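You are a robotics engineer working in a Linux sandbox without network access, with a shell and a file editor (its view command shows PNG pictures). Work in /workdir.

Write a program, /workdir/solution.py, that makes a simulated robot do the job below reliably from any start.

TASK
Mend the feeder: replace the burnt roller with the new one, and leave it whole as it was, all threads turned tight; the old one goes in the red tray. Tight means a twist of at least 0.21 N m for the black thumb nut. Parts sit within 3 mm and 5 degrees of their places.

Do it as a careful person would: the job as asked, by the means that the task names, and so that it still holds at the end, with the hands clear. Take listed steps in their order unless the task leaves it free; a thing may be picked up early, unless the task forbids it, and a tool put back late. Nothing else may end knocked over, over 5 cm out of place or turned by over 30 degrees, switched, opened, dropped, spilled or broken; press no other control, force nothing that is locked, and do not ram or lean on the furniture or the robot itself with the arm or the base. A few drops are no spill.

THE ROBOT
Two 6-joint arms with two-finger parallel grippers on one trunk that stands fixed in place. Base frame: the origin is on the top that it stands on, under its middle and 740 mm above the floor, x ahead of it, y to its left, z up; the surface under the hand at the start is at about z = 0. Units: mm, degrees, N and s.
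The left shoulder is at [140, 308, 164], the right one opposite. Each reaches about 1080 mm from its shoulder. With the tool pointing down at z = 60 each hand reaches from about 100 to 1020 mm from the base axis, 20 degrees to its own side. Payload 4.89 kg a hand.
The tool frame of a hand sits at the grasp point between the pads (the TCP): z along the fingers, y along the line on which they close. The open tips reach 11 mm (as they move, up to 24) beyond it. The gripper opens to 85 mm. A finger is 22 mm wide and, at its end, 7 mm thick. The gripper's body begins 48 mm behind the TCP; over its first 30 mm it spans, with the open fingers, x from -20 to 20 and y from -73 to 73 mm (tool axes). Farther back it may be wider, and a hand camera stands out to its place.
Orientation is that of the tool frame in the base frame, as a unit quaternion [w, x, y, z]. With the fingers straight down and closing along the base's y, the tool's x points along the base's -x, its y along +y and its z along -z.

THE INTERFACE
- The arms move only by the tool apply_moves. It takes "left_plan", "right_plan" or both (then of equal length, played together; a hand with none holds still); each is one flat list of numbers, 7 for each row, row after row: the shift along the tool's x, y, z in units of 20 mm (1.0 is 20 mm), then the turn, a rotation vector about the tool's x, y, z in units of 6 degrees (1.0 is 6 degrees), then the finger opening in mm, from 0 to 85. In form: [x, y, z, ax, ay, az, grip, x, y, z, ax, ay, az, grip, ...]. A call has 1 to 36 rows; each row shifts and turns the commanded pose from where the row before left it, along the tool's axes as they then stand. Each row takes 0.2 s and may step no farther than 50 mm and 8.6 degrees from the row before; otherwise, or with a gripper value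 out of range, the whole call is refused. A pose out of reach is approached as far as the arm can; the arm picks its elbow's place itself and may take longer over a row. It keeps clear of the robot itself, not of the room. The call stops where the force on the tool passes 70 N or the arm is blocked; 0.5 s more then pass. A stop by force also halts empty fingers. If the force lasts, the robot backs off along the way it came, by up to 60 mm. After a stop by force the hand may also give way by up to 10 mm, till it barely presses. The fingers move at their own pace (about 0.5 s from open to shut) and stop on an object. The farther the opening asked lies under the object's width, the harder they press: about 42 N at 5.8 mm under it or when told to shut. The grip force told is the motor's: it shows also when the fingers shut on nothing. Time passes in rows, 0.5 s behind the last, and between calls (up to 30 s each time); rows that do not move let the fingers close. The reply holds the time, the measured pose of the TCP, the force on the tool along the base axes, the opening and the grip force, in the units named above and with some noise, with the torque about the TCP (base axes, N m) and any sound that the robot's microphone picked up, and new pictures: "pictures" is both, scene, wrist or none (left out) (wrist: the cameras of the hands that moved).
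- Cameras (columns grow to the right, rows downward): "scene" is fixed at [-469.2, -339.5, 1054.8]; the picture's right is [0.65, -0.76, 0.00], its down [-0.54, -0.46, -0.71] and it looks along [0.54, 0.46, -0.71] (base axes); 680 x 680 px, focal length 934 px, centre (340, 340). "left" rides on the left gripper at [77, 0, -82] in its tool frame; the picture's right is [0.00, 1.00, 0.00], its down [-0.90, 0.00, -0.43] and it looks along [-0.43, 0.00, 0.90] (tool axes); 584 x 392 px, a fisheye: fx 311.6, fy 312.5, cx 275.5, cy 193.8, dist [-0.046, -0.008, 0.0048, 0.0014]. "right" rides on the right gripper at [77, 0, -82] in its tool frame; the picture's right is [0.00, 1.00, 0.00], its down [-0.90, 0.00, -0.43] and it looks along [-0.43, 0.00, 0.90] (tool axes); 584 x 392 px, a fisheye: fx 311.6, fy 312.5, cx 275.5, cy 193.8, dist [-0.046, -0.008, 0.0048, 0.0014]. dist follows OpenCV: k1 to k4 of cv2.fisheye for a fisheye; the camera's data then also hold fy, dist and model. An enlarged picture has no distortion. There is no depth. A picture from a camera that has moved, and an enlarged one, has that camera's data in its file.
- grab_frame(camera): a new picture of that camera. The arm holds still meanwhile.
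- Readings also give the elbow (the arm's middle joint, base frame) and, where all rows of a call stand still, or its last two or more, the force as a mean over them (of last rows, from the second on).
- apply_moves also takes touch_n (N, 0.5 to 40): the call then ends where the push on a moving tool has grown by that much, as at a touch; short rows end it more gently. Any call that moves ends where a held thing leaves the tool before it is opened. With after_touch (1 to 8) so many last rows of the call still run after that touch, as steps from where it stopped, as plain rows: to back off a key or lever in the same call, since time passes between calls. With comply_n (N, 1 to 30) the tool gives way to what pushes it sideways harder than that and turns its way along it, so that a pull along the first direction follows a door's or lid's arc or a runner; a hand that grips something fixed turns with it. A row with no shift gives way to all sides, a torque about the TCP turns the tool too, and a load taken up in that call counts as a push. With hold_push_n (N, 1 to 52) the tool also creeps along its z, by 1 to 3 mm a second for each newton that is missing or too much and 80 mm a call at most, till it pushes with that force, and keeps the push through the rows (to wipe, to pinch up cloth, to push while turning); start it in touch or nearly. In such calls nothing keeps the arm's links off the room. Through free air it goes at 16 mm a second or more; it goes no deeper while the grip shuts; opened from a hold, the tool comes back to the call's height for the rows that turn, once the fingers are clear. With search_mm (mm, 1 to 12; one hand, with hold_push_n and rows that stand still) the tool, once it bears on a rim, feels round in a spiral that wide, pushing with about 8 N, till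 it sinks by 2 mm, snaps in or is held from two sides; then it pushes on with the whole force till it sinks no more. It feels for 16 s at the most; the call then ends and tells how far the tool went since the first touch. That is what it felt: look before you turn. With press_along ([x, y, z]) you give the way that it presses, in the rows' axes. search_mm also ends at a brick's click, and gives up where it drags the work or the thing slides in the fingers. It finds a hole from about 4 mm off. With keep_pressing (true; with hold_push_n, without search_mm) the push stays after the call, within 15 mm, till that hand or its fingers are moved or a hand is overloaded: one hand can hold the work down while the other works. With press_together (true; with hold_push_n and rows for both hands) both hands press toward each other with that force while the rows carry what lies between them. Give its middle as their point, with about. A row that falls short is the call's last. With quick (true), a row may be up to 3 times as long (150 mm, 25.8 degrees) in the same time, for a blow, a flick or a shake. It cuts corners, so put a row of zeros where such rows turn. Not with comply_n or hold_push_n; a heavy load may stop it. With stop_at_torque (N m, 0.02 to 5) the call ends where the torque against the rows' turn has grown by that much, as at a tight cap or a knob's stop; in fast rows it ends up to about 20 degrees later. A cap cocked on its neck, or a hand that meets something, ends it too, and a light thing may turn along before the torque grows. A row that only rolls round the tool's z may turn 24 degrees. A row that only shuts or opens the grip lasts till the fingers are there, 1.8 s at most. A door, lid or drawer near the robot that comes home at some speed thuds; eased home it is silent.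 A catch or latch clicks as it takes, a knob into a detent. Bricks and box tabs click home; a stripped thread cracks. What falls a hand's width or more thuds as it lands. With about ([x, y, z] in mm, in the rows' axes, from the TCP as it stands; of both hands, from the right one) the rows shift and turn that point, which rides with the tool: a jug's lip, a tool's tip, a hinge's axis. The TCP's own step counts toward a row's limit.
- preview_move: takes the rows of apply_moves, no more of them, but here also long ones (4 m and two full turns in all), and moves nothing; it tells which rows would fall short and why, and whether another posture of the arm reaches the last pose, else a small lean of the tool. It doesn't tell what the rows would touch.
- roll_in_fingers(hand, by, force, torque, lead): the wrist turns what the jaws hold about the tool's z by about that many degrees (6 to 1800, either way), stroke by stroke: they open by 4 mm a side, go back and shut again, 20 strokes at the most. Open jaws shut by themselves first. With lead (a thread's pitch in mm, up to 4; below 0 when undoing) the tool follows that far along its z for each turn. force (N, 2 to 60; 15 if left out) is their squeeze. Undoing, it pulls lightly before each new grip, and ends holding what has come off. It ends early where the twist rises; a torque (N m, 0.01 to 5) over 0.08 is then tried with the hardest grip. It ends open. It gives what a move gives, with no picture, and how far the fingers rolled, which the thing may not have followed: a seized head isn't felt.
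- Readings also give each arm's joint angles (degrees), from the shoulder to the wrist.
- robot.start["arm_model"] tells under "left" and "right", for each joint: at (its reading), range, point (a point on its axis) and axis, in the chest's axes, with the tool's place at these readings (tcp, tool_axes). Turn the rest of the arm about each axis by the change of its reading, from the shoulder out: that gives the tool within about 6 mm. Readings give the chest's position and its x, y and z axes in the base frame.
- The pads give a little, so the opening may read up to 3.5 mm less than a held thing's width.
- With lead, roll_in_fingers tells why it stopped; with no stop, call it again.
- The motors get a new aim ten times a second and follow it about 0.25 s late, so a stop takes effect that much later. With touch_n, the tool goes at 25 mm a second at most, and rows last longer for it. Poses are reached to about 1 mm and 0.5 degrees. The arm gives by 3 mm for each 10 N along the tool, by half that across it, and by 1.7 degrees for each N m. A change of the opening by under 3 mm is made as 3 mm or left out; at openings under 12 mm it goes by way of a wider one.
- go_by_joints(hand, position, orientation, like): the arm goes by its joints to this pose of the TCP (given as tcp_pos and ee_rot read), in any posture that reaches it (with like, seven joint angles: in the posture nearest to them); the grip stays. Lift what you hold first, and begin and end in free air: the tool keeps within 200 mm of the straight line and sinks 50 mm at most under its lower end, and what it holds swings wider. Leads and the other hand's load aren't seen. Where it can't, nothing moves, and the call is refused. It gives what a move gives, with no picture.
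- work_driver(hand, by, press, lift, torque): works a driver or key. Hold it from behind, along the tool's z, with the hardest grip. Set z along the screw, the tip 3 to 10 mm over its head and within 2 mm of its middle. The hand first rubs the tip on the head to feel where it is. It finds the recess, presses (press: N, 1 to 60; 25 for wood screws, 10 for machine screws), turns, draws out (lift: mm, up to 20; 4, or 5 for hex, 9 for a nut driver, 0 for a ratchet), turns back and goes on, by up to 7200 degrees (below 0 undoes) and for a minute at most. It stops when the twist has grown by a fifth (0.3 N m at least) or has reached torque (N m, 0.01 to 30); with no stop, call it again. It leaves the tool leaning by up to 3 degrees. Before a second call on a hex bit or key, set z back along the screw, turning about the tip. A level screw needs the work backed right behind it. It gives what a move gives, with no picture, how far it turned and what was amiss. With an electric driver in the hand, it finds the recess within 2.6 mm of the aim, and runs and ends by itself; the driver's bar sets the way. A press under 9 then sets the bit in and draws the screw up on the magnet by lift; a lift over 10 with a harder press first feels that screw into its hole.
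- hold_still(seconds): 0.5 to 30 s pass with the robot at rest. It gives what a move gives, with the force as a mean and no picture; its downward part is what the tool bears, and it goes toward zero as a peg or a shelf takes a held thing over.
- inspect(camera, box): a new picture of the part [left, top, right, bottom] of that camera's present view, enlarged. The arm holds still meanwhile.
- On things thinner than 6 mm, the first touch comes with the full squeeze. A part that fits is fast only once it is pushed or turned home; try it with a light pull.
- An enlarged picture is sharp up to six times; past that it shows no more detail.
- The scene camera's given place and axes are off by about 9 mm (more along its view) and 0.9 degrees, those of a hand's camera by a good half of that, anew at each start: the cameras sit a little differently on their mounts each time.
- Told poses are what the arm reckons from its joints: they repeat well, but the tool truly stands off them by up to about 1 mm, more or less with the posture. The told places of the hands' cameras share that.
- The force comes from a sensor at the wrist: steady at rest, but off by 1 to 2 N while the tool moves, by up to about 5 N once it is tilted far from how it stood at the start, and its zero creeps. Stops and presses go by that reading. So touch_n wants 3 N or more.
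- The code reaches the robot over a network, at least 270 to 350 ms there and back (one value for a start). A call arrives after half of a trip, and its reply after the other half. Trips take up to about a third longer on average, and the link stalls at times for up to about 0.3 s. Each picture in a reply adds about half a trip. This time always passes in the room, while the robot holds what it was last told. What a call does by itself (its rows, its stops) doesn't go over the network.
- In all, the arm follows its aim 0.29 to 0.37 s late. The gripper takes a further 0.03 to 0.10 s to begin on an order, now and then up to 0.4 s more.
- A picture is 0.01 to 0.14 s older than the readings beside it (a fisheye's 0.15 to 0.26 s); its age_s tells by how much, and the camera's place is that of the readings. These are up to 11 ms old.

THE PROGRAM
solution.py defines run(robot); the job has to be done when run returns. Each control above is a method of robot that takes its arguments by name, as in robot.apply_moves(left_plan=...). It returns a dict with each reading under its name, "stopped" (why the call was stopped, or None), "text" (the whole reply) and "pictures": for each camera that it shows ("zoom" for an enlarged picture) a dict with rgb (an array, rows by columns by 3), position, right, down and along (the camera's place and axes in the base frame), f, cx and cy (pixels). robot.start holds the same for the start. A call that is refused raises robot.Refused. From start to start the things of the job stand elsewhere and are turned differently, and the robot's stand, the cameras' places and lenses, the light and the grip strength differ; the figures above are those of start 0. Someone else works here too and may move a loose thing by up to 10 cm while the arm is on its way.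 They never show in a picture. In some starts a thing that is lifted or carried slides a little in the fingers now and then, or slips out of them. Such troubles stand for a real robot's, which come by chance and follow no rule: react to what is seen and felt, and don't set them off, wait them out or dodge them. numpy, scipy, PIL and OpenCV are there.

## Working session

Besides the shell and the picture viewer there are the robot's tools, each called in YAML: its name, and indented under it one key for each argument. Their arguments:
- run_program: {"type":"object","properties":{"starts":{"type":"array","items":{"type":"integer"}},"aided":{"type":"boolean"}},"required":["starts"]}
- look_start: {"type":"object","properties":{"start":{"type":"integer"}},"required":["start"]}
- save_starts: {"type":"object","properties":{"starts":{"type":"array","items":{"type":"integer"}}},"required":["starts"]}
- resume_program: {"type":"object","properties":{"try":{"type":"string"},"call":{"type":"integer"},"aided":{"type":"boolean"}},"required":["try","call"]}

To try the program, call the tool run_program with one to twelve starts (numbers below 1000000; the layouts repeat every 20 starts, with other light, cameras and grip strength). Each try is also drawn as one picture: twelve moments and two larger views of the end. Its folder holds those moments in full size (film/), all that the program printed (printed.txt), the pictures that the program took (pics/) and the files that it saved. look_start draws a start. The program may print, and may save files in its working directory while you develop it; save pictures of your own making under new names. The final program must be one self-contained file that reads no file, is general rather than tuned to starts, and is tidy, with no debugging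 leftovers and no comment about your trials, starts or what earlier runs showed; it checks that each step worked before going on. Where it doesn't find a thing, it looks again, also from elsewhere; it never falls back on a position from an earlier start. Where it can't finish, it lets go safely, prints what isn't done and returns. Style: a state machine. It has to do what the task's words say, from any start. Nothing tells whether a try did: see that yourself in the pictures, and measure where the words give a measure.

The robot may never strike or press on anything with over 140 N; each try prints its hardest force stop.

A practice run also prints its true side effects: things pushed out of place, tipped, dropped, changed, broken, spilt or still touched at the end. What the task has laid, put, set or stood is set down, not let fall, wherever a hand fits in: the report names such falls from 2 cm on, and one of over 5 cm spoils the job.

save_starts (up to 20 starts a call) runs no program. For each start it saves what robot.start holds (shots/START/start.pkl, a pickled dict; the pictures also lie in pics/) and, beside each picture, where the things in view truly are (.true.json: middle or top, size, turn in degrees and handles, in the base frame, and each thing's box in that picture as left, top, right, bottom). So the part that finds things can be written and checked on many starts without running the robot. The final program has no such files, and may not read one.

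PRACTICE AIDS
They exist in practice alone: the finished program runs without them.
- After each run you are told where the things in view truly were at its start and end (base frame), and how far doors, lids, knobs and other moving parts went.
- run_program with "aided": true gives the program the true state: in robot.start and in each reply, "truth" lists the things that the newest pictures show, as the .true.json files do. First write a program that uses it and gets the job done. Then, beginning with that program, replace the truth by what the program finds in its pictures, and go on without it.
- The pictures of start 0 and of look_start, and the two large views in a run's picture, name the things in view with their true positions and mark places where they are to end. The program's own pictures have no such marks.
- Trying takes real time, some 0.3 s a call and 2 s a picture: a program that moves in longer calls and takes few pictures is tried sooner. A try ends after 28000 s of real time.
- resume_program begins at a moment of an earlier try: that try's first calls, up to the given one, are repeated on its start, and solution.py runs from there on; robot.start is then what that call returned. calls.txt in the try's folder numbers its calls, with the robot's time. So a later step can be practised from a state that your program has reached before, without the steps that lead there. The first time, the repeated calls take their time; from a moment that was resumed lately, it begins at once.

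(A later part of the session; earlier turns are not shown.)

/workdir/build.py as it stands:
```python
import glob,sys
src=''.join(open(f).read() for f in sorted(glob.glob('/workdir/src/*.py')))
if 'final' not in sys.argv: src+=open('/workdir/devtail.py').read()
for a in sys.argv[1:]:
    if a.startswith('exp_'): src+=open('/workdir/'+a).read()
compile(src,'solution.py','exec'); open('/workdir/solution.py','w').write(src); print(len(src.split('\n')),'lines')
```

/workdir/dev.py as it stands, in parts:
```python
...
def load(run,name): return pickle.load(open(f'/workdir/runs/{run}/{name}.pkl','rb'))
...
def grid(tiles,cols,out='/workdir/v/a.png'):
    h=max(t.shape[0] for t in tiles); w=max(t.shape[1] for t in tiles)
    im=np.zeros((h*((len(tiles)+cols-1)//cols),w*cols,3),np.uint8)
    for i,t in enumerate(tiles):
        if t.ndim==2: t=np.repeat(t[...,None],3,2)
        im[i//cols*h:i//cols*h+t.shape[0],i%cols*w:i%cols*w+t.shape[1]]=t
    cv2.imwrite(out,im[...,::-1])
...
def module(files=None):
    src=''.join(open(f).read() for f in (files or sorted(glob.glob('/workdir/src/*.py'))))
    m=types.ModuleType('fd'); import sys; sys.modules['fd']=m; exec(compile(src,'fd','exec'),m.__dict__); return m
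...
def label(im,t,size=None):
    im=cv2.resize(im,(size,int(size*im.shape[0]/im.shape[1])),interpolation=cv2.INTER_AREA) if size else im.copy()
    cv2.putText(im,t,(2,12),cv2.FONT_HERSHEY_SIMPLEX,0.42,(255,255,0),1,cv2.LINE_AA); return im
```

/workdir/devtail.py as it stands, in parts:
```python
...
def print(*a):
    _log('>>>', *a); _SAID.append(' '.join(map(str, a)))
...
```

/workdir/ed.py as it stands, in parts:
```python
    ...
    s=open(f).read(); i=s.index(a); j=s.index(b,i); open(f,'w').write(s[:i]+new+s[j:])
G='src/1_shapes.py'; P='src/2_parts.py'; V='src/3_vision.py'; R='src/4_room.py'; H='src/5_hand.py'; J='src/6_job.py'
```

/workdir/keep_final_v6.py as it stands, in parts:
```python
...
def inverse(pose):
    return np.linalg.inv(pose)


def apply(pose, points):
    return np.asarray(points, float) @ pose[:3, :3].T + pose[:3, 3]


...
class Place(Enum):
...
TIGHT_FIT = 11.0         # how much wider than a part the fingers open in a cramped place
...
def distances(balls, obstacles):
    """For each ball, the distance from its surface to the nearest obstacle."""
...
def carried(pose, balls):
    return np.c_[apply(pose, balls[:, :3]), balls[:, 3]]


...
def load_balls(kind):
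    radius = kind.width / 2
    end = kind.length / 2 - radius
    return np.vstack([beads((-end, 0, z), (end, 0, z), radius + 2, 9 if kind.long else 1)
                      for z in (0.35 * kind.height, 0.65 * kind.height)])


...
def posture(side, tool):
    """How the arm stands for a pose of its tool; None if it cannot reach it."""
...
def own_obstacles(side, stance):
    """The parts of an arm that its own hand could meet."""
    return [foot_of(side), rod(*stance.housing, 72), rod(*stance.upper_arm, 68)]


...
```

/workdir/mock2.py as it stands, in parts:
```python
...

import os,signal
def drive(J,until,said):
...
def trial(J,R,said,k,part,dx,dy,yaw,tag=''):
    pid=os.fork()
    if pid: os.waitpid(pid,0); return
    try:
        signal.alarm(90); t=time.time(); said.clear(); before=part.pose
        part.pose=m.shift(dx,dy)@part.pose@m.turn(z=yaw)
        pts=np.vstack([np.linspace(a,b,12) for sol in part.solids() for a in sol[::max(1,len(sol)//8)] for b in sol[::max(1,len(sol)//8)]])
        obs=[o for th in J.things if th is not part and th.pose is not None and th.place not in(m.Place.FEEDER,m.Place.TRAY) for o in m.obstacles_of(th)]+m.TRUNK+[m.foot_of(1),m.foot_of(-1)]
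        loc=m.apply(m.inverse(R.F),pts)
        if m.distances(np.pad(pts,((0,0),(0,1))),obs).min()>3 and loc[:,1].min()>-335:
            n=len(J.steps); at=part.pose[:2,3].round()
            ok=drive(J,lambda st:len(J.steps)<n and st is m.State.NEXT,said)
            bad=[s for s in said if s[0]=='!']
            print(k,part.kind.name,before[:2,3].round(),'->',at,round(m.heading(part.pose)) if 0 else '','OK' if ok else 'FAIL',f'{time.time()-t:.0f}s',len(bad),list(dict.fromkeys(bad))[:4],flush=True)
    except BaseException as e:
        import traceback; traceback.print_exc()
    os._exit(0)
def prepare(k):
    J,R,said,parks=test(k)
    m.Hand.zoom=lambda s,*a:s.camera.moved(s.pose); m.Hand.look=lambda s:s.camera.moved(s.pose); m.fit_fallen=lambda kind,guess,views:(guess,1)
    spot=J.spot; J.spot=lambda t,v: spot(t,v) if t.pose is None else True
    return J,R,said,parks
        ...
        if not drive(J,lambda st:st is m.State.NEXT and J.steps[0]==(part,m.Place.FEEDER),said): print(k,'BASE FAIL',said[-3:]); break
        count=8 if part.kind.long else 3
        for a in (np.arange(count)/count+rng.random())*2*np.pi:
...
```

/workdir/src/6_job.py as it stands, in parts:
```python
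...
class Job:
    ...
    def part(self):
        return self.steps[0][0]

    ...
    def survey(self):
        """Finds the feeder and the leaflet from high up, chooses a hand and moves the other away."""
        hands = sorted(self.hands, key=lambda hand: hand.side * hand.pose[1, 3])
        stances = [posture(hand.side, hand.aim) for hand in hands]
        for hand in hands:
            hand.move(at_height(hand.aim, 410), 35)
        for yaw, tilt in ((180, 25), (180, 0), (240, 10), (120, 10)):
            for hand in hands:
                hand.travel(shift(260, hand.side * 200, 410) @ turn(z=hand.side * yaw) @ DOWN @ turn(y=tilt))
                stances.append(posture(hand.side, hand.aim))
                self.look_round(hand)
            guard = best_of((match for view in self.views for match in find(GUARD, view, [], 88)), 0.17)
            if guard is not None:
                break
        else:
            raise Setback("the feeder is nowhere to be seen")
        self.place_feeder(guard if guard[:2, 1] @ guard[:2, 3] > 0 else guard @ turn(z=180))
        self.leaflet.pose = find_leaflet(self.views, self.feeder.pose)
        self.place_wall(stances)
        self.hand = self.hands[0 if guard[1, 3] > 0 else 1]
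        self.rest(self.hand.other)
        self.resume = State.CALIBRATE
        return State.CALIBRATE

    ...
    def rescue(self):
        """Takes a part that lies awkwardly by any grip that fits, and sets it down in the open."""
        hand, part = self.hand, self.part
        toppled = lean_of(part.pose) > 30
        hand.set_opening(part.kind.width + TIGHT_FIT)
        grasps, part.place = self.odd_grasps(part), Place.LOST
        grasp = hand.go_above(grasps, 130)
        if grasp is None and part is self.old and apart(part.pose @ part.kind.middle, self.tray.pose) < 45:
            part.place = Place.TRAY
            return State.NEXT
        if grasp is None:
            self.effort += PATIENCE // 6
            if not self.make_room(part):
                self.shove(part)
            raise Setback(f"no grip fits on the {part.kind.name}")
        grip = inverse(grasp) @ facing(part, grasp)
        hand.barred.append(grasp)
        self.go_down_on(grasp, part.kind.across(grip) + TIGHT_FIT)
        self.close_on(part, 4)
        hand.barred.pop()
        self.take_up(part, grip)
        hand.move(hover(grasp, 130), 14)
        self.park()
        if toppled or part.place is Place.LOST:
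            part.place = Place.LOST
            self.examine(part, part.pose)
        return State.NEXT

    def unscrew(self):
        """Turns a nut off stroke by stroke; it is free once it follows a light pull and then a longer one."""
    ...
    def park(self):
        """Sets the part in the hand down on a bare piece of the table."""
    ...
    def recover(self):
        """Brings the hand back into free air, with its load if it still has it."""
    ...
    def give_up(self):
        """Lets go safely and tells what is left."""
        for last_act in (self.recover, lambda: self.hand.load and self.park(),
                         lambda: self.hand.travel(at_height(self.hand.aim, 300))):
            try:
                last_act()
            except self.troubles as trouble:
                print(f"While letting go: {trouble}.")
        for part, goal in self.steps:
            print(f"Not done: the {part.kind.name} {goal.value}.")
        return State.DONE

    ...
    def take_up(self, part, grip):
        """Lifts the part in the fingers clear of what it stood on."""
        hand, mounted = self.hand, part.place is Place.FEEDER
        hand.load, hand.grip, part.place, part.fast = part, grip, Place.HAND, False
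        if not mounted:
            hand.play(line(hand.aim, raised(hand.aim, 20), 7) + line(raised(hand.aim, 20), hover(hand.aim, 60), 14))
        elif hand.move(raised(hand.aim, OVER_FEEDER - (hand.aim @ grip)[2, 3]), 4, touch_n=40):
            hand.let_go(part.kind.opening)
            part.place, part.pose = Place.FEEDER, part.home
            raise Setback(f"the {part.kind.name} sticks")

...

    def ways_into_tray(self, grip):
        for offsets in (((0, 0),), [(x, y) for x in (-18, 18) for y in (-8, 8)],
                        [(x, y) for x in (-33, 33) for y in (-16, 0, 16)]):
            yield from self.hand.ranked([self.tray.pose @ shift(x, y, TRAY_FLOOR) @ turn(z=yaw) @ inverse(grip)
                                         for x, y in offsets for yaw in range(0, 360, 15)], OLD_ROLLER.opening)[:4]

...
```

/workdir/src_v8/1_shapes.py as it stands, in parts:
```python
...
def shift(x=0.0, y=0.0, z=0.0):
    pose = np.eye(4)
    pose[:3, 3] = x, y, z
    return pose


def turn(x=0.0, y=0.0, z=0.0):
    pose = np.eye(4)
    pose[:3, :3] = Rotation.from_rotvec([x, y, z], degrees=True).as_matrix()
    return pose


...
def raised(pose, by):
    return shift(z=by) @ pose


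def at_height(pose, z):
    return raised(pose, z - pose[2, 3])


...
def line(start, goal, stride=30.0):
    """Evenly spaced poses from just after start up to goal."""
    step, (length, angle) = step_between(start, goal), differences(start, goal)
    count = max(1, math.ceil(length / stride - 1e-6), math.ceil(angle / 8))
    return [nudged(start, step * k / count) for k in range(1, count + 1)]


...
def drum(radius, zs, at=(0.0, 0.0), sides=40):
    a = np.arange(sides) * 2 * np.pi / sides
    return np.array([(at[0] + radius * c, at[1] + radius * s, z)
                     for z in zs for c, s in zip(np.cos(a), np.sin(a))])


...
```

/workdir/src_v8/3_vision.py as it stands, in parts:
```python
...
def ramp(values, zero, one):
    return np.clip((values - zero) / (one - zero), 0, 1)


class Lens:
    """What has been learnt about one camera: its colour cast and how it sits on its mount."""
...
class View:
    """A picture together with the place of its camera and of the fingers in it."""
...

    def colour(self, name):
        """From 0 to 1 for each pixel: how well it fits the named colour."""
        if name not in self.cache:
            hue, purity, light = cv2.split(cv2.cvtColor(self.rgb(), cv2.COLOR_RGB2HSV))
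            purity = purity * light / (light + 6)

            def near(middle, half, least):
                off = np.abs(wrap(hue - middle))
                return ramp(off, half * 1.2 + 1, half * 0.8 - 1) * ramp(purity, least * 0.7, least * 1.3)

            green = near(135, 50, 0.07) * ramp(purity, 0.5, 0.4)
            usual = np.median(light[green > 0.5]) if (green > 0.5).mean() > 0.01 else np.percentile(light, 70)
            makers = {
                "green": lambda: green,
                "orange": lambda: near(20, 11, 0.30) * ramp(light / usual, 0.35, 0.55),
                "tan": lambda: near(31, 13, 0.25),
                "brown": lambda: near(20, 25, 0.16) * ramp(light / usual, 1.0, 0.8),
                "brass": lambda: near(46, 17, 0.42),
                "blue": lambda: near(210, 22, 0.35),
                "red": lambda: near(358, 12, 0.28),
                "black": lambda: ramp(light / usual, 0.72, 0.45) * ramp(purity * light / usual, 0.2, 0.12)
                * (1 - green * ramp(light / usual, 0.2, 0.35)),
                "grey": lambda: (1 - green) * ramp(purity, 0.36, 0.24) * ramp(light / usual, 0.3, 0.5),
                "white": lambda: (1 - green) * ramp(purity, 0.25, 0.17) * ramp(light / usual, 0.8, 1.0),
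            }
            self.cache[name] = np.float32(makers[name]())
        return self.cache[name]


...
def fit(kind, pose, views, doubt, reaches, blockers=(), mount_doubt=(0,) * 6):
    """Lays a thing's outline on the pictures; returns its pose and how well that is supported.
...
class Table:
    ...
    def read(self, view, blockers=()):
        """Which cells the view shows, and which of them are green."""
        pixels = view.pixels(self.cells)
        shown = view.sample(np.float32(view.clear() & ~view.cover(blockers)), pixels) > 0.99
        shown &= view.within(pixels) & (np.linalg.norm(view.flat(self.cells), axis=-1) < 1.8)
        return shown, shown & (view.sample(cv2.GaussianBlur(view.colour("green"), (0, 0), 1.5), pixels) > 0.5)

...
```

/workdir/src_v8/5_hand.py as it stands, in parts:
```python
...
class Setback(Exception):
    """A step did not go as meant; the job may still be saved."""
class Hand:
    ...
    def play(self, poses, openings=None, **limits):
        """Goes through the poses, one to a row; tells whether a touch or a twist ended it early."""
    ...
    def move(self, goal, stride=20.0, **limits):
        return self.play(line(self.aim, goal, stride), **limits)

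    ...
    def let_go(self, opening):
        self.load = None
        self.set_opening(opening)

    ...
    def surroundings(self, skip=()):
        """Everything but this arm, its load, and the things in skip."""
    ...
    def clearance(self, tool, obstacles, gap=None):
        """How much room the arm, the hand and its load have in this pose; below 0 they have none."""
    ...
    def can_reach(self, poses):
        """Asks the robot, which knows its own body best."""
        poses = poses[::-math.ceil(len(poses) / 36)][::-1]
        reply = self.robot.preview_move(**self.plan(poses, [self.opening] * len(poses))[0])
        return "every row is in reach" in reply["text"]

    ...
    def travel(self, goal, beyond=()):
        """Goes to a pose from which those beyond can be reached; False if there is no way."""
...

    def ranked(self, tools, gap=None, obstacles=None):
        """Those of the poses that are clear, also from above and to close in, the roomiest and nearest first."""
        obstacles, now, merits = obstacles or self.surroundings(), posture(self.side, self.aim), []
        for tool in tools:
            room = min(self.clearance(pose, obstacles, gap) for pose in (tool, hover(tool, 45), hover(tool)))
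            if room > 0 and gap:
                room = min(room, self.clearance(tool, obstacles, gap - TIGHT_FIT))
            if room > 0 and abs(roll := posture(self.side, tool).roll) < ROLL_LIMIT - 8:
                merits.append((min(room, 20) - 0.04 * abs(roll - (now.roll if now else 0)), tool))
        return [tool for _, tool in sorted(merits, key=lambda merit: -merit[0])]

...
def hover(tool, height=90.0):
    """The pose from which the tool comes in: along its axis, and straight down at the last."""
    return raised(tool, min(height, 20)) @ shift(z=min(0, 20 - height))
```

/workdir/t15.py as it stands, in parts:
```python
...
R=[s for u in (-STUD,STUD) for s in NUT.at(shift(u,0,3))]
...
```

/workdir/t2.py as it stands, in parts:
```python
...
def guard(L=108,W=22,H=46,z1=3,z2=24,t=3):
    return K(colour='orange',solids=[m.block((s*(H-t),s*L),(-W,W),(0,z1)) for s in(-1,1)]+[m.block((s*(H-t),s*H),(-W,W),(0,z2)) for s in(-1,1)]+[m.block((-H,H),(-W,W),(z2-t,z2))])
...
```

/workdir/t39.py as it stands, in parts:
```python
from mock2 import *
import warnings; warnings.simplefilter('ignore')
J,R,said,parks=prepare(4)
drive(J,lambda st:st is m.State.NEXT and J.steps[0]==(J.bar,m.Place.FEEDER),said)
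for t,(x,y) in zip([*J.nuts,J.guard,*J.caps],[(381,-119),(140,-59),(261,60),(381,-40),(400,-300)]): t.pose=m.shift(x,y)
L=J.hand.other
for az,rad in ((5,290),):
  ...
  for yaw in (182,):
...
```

```bash
cd /workdir && export OMP_NUM_THREADS=1 OPENBLAS_NUM_THREADS=1; grep -n "^def line" -A8 src/1_shapes.py; python3 - <<'E'
def rep(f,old,new):
    s=open(f).read(); assert s.count(old)==1,(f,old); open(f,'w').write(s.replace(old,new))
rep('src/3_vision.py','''                "orange": lambda: near(20, 11, 0.30) * ramp(light / usual, 0.35, 0.55),
''','''                "orange": lambda: np.maximum(near(20, 11, 0.30) * ramp(light / usual, 0.35, 0.55),
                                             near(32, 16, 0.17) * self.glare()),
''')
rep('src/3_vision.py','''    def colour(self, name):
''','''    def glare(self):
        """From 0 to 1 for each pixel: whether it is overexposed in some colours, but not yet white."""
        raw = cv2.GaussianBlur(self.raw.astype(np.float32), (0, 0), 1.0)
        return ramp(raw.max(2), 238, 250) * ramp(raw.min(2), 235, 220)

    def colour(self, name):
''')
rep('src/5_hand.py','''    def ranked(self, tools''','''    def way_out(self, low):
        """Where to carry a long load, low over the table, so that it can rise clear of the robot's body."""
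        def can_rise(tool):
            balls = np.vstack([carried(raised(tool @ shift(z=-back), up) @ self.grip, load_balls(self.load.kind))
                               for back in (40, 110) for up in (0, 50, 100)])
            return distances(balls, body + own_obstacles(self.side, posture(self.side, tool))).min() > 0

        body, obstacles = self.surroundings(self.things), self.surroundings()
        if self.load.kind.long and not can_rise(low):
            margin = min(0, self.clearance(low, obstacles) - 3)
            for step in np.vstack([drum(far, (0, 20, 40), sides=12) for far in (40, 80, 120, 160)]):
                way = line(low, shift(*step) @ low)
                if (all(self.clearance(pose, obstacles) > margin for pose in way)
                        and can_rise(way[-1]) and self.can_reach(way)):
                    return way[-1]
        return low

    def ranked(self, tools''')
rep('src/6_job.py','''            hand.play(line(hand.aim, raised(hand.aim, 20), 7) + line(raised(hand.aim, 20), hover(hand.aim, 60), 14))
''','''            low = raised(hand.aim, 20)
            out = hand.way_out(low)
            hand.play(line(hand.aim, low, 7) + line(low, out, 10) + line(out, out @ shift(z=-40), 14))
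''')
rep('src/6_job.py','''        hand.move(hover(grasp, 130), 14)
''','''        hand.move(hand.aim @ shift(z=-70), 14)
''')
rep('src/6_job.py','''        part.place = Place.LOST
        raise Setback(f"the {part.kind.name} is not where it was seen")
''','''        part.place = Place.LOST
        if not self.hurried:
            raise Setback(f"the {part.kind.name} is not where it was seen")
        return grasp
''')
rep('src/6_job.py','''        for last_act in (self.recover, lambda: self.hand.load and self.park(),
                         lambda: self.hand.travel(at_height(self.hand.aim, 300))):
''','''        hand = self.hand
        for last_act in (self.recover, lambda: hand.load and self.park(), lambda: hand.load and self.unload(),
                         lambda: hand.travel(at_height(hand.aim, 300))):
''')
rep('src/6_job.py','''    def ways_into_tray(self, grip):
''','''    def unload(self):
        """Lowers the load right where it is until it touches, and lets go."""
        hand = self.hand
        hand.move(at_height(hand.aim, 15), 5, touch_n=6)
        hand.let_go(hand.gap + TIGHT_FIT)
        self.recover()

    def ways_into_tray(self, grip):
''')
E
sed -i 's/signal.alarm(90)/signal.alarm(40)/' mock2.py; timeout 200 python3 t39.py 2>&1 | cut -c1-300 &
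cat > t40.py <<'E'
import json,glob,numpy as np
from PIL import Image
from dev import *
m=module()
def view(f,L):
    d=json.load(open(f[:-4]+'.json')); d['rgb']=np.array(Image.open(f).convert('RGB')); return m.View(d,L)
for name,src in (('old',['keep_final_v6.py']),('new',None)):
    m=module(src); L=m.Lens(); view('runs/038_start1018/pics/000_right.png',L); out=[]
    for n in (450,465,481,512,558,574,595,611,626):
        v=view(f'runs/038_start1018/pics/{n}_zoom.png',L)
        p,s=m.fit(m.GUARD,m.shift(400,-298)@m.turn(z=-75),[v],(10,10,3,1,1,5),(12,9,6,4,2.5,1.5,1,.7)); out.append((n,round(s,2),p[:3,3].round(1).tolist()))
    print(name,L.gains,out)
E
python3 t40.py; wait
```

```text
95:def line(start, goal, stride=30.0):
96-    """Evenly spaced poses from just after start up to goal."""
97-    step, (length, angle) = step_between(start, goal), differences(start, goal)
98-    count = max(1, math.ceil(length / stride - 1e-6), math.ceil(angle / 8))
99-    return [nudged(start, step * k / count) for k in range(1, count + 1)]
100-
101-
102-def helix(start, angle, lead=0.0, stride=22.5):
103-    """Poses that roll round start's z axis and advance along it by lead for each full turn."""
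old [0.9776977  1.         0.99577594] [(450, 0.29, [393.3, -296.3, 1.0]), (465, 0.29, [393.3, -296.5, 0.9]), (481, 0.37, [393.1, -296.1, 1.2]), (512, 0.29, [393.0, -296.4, 0.7]), (558, 0.29, [393.3, -296.3, 1.3]), (574, 0.29, [393.1, -296.3, 1.0]), (595, 0.29, [393.1, -296.2, 1.0]), (611, 0.29, [393.2, -296.3, 0.8]), (626, 0.29, [393.3, -296.4, 0.9])]
new [0.9776977  1.         0.99577594] [(450, 0.95, [393.2, -296.1, 1.3]), (465, 0.93, [393.3, -296.2, 1.3]), (481, 0.95, [393.1, -296.0, 1.2]), (512, 0.95, [392.9, -296.1, 1.3]), (558, 0.95, [393.2, -296.2, 1.3]), (574, 0.97, [393.0, -296.0, 1.4]), (595, 0.95, [393.1, -296.0, 1.2]), (611, 0.95, [393.1, -296.0, 1.2]), (626, 0.95, [393.3, -296.1, 1.3])]
rest [349. 445.] 4 bridge bar [260. 180.] -> [230. 230.]  OK 2s 0 []
4 bridge bar [260. 180.] -> [230. 245.]  OK 4s 1 ['!PICK: the bridge bar cannot be taken in the usual way']
4 bridge bar [260. 180.] -> [230. 260.]  OK 4s 1 ['!PICK: the bridge bar cannot be taken in the usual way']
4 bridge bar [260. 180.] -> [210. 230.]  OK 2s 0 []
4 bridge bar [260. 180.] -> [210. 245.]  OK 3s 1 ['!PICK: the bridge bar cannot be taken in the usual way']
4 bridge bar [260. 180.] -> [210. 260.]  OK 3s 1 ['!PICK: the bridge bar cannot be taken in the usual way']
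4 bridge bar [260. 180.] -> [190. 230.]  OK 3s 1 ['!PICK: the bridge bar cannot be taken in the usual way']
4 bridge bar [260. 180.] -> [190. 245.]  OK 3s 1 ['!PICK: the bridge bar cannot be taken in the usual way']
4 bridge bar [260. 180.] -> [190. 260.]  OK 4s 1 ['!PICK: the bridge bar cannot be taken in the usual way']
```

```bash
cd /workdir && export OMP_NUM_THREADS=1 OPENBLAS_NUM_THREADS=1; python3 - <<'E'
s=open('mock2.py').read()
s=s.replace("import os,signal","import os,signal,warnings; warnings.simplefilter('ignore')")
s=s.replace("count=8 if part.kind.long else 3","count=8 if part.kind.long else 2")
s=s.replace("""    spot=J.spot;""","""    loc=m.apply(m.inverse(R.F),J.table.cells); J.table.bare&=(J.table.cells[...,0]<520)|(abs(J.table.cells[...,1])<330)
    spot=J.spot;""")
open('mock2.py','w').write(s)
E
(timeout 235 python3 mock2.py 4 3 10 11 13 15 > v/mc_a.txt 2>&1 &) ; cat > t41.py <<'E'
import json,glob,numpy as np
from PIL import Image
from dev import *
a=module(['keep_final_v6.py']); b=module(); res=[]
for run in sorted(glob.glob('runs/03[238]_start*')):
    fs=sorted(glob.glob(run+'/pics/*.png'))[3:13]; Ls={}
    for f in fs:
        d=json.load(open(f[:-4]+'.json')); d['rgb']=np.array(Image.open(f).convert('RGB'))
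        cam=f.split('_')[-1][:-4]
        if cam!='zoom': last=cam
        L=Ls.setdefault(last,b.Lens())
        o=a.View(d,L).colour('orange')>.5; n=b.View(d,L).colour('orange')>.5
        res.append(((n&~o).sum()/(o.sum()+500),f,d['rgb'],n&~o))
    res=sorted(res,key=lambda r:-r[0])[:12]
tiles=[]
for r,f,rgb,mask in res:
    im=rgb.copy(); im[mask]=(255,0,255); tiles.append(label(im,f'{f.split("start")[1]} {r:.2f}',400))
grid(tiles,4)
E
python3 t41.py; timeout 190 python3 mock2.py 0 2 6 14 16 > v/mc_b.txt 2>&1; sleep 5; cat v/mc_a.txt v/mc_b.txt | grep -c OK; cat v/mc_a.txt v/mc_b.txt | grep -v " 0 \[\]" | cut -c1-330
```

```text
191
10 new roller [145. -45.] -> [ 82. -27.]  OK 16s 1 ['!PARK: there is no room for the new roller']
10 guard [260. 160.] -> [320.  99.]  OK 2s 1 ['!PICK: the guard cannot be taken in the usual way']
11 bridge bar [280. 180.] -> [213. 118.]  OK 3s 1 ['!PICK: the bridge bar cannot be taken in the usual way']
13 bridge bar [  80. -140.] -> [  98. -218.]  OK 5s 1 ['!PICK: the bridge bar cannot be taken in the usual way']
13 bridge bar [  80. -140.] -> [ 157. -188.]  OK 4s 1 ['!PICK: the bridge bar cannot be taken in the usual way']
0 new roller [149. 281.] -> [189. 327.]  FAIL 13s 8 ['!PICK: the new roller cannot be taken in the usual way', '!RESCUE: no grip fits on the new roller']
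0 bridge bar [340. 540.] -> [364. 485.]  OK 3s 1 ['!PICK: the bridge bar cannot be taken in the usual way']
2 guard [ 140. -120.] -> [ 91. -47.]  OK 2s 1 ['!PICK: the guard cannot be taken in the usual way']
6 bridge bar [-160. -140.] -> [-116.  -51.]  OK 2s 1 ['!PICK: the bridge bar cannot be taken in the usual way']
14 bridge bar [200.  40.] -> [262.  99.]  OK 4s 1 ['!PICK: the bridge bar cannot be taken in the usual way']
```

View /workdir/v/a.png

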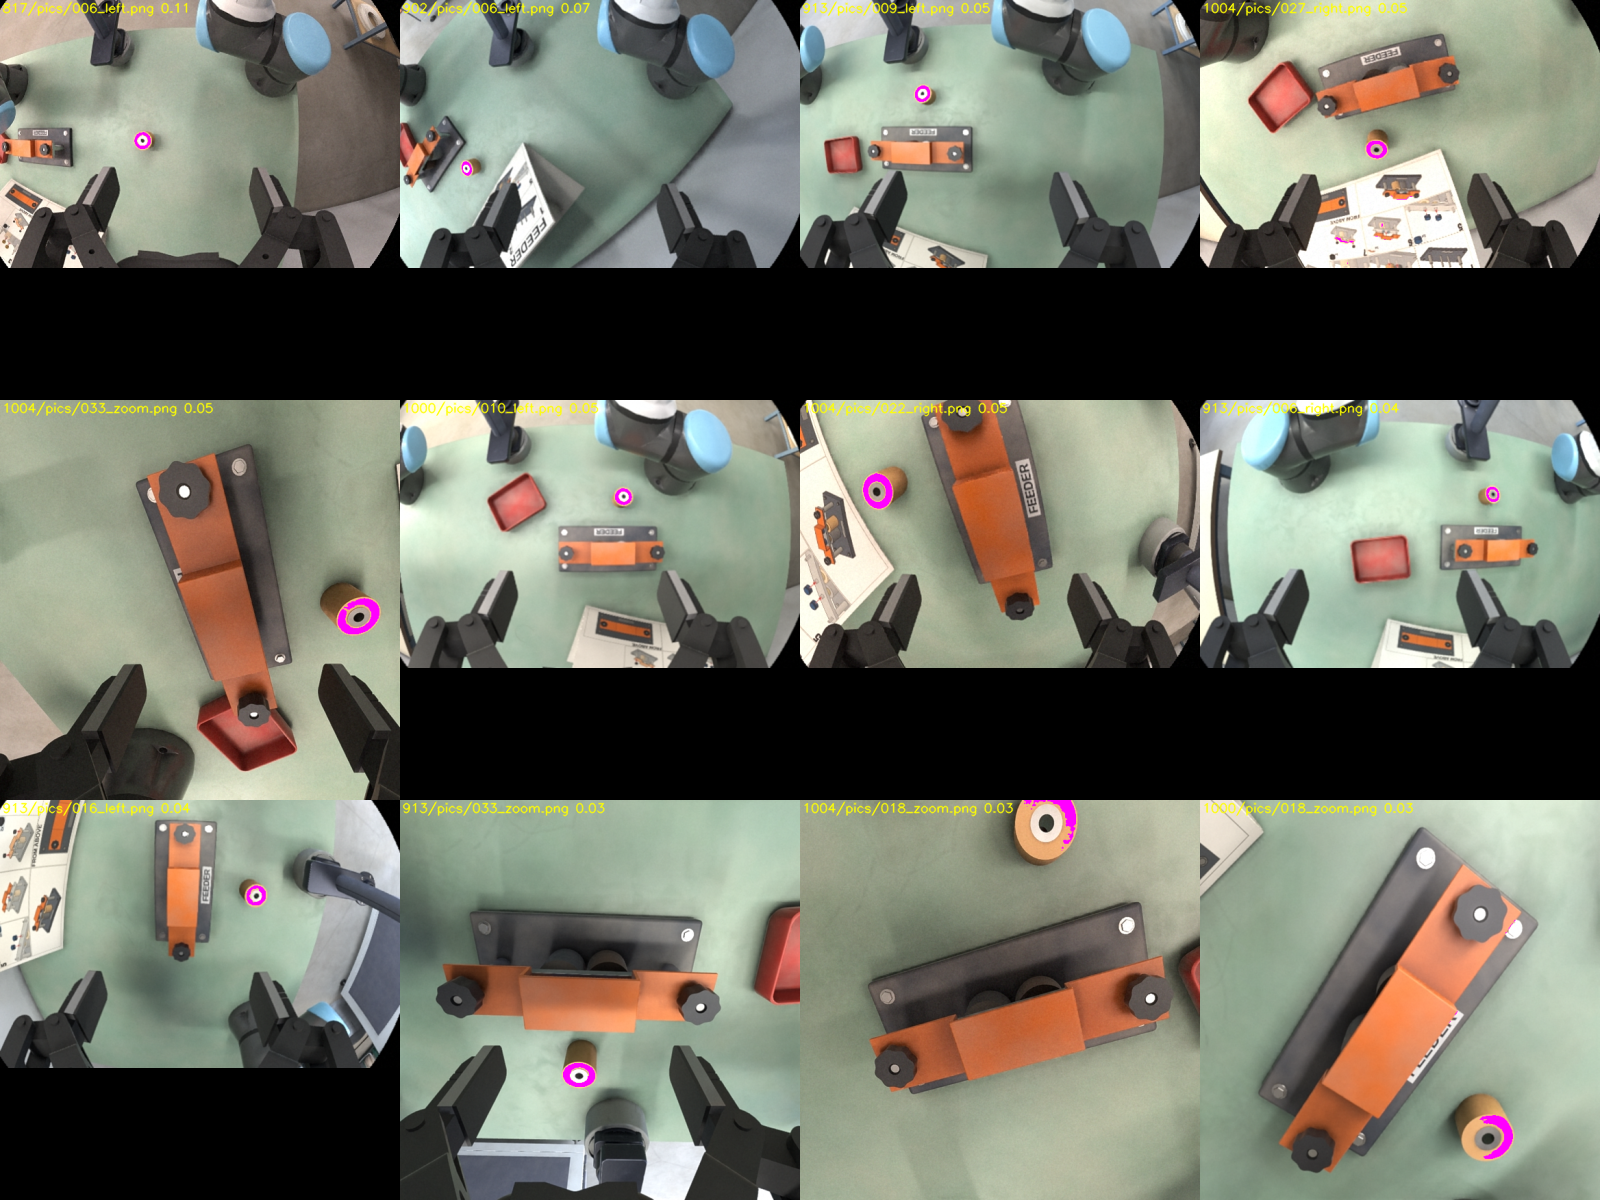

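```bash
cd /workdir && python3 build.py final; awk 'length>120' solution.py | wc -l; diff keep_final_v6.py solution.py; cp solution.py keep_final_v7.py; rm -rf src_v9; cp -r src src_v9
```

```text
1907 lines
0
362a363,367
>     def glare(self):
>         """From 0 to 1 for each pixel: whether it is overexposed in some colours, but not yet white."""
>         raw = cv2.GaussianBlur(self.raw.astype(np.float32), (0, 0), 1.0)
>         return ramp(raw.max(2), 238, 250) * ramp(raw.min(2), 235, 220)
> 
377c382,383
<                 "orange": lambda: near(20, 11, 0.30) * ramp(light / usual, 0.35, 0.55),
---
>                 "orange": lambda: np.maximum(near(20, 11, 0.30) * ramp(light / usual, 0.35, 0.55),
>                                              near(32, 16, 0.17) * self.glare()),
955a962,978
>     def way_out(self, low):
>         """Where to carry a long load, low over the table, so that it can rise clear of the robot's body."""
>         def can_rise(tool):
>             balls = np.vstack([carried(raised(tool @ shift(z=-back), up) @ self.grip, load_balls(self.load.kind))
>                                for back in (40, 110) for up in (0, 50, 100)])
>             return distances(balls, body + own_obstacles(self.side, posture(self.side, tool))).min() > 0
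> 
>         body, obstacles = self.surroundings(self.things), self.surroundings()
>         if self.load.kind.long and not can_rise(low):
>             margin = min(0, self.clearance(low, obstacles) - 3)
>             for step in np.vstack([drum(far, (0, 20, 40), sides=12) for far in (40, 80, 120, 160)]):
>                 way = line(low, shift(*step) @ low)
>                 if (all(self.clearance(pose, obstacles) > margin for pose in way)
>                         and can_rise(way[-1]) and self.can_reach(way)):
>                     return way[-1]
>         return low
> 
1208c1231
<         hand.move(hover(grasp, 130), 14)
---
>         hand.move(hand.aim @ shift(z=-70), 14)
1383,1384c1406,1408
<         for last_act in (self.recover, lambda: self.hand.load and self.park(),
<                          lambda: self.hand.travel(at_height(self.hand.aim, 300))):
---
>         hand = self.hand
>         for last_act in (self.recover, lambda: hand.load and self.park(), lambda: hand.load and self.unload(),
>                          lambda: hand.travel(at_height(hand.aim, 300))):
1704c1728,1730
<         raise Setback(f"the {part.kind.name} is not where it was seen")
---
>         if not self.hurried:
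>             raise Setback(f"the {part.kind.name} is not where it was seen")
>         return grasp
1724c1750,1752
<             hand.play(line(hand.aim, raised(hand.aim, 20), 7) + line(raised(hand.aim, 20), hover(hand.aim, 60), 14))
---
>             low = raised(hand.aim, 20)
>             out = hand.way_out(low)
>             hand.play(line(hand.aim, low, 7) + line(low, out, 10) + line(out, out @ shift(z=-40), 14))
1760a1789,1795
> 
>     def unload(self):
>         """Lowers the load right where it is until it touches, and lets go."""
>         hand = self.hand
>         hand.move(at_height(hand.aim, 15), 5, touch_n=6)
>         hand.let_go(hand.gap + TIGHT_FIT)
>         self.recover()
```

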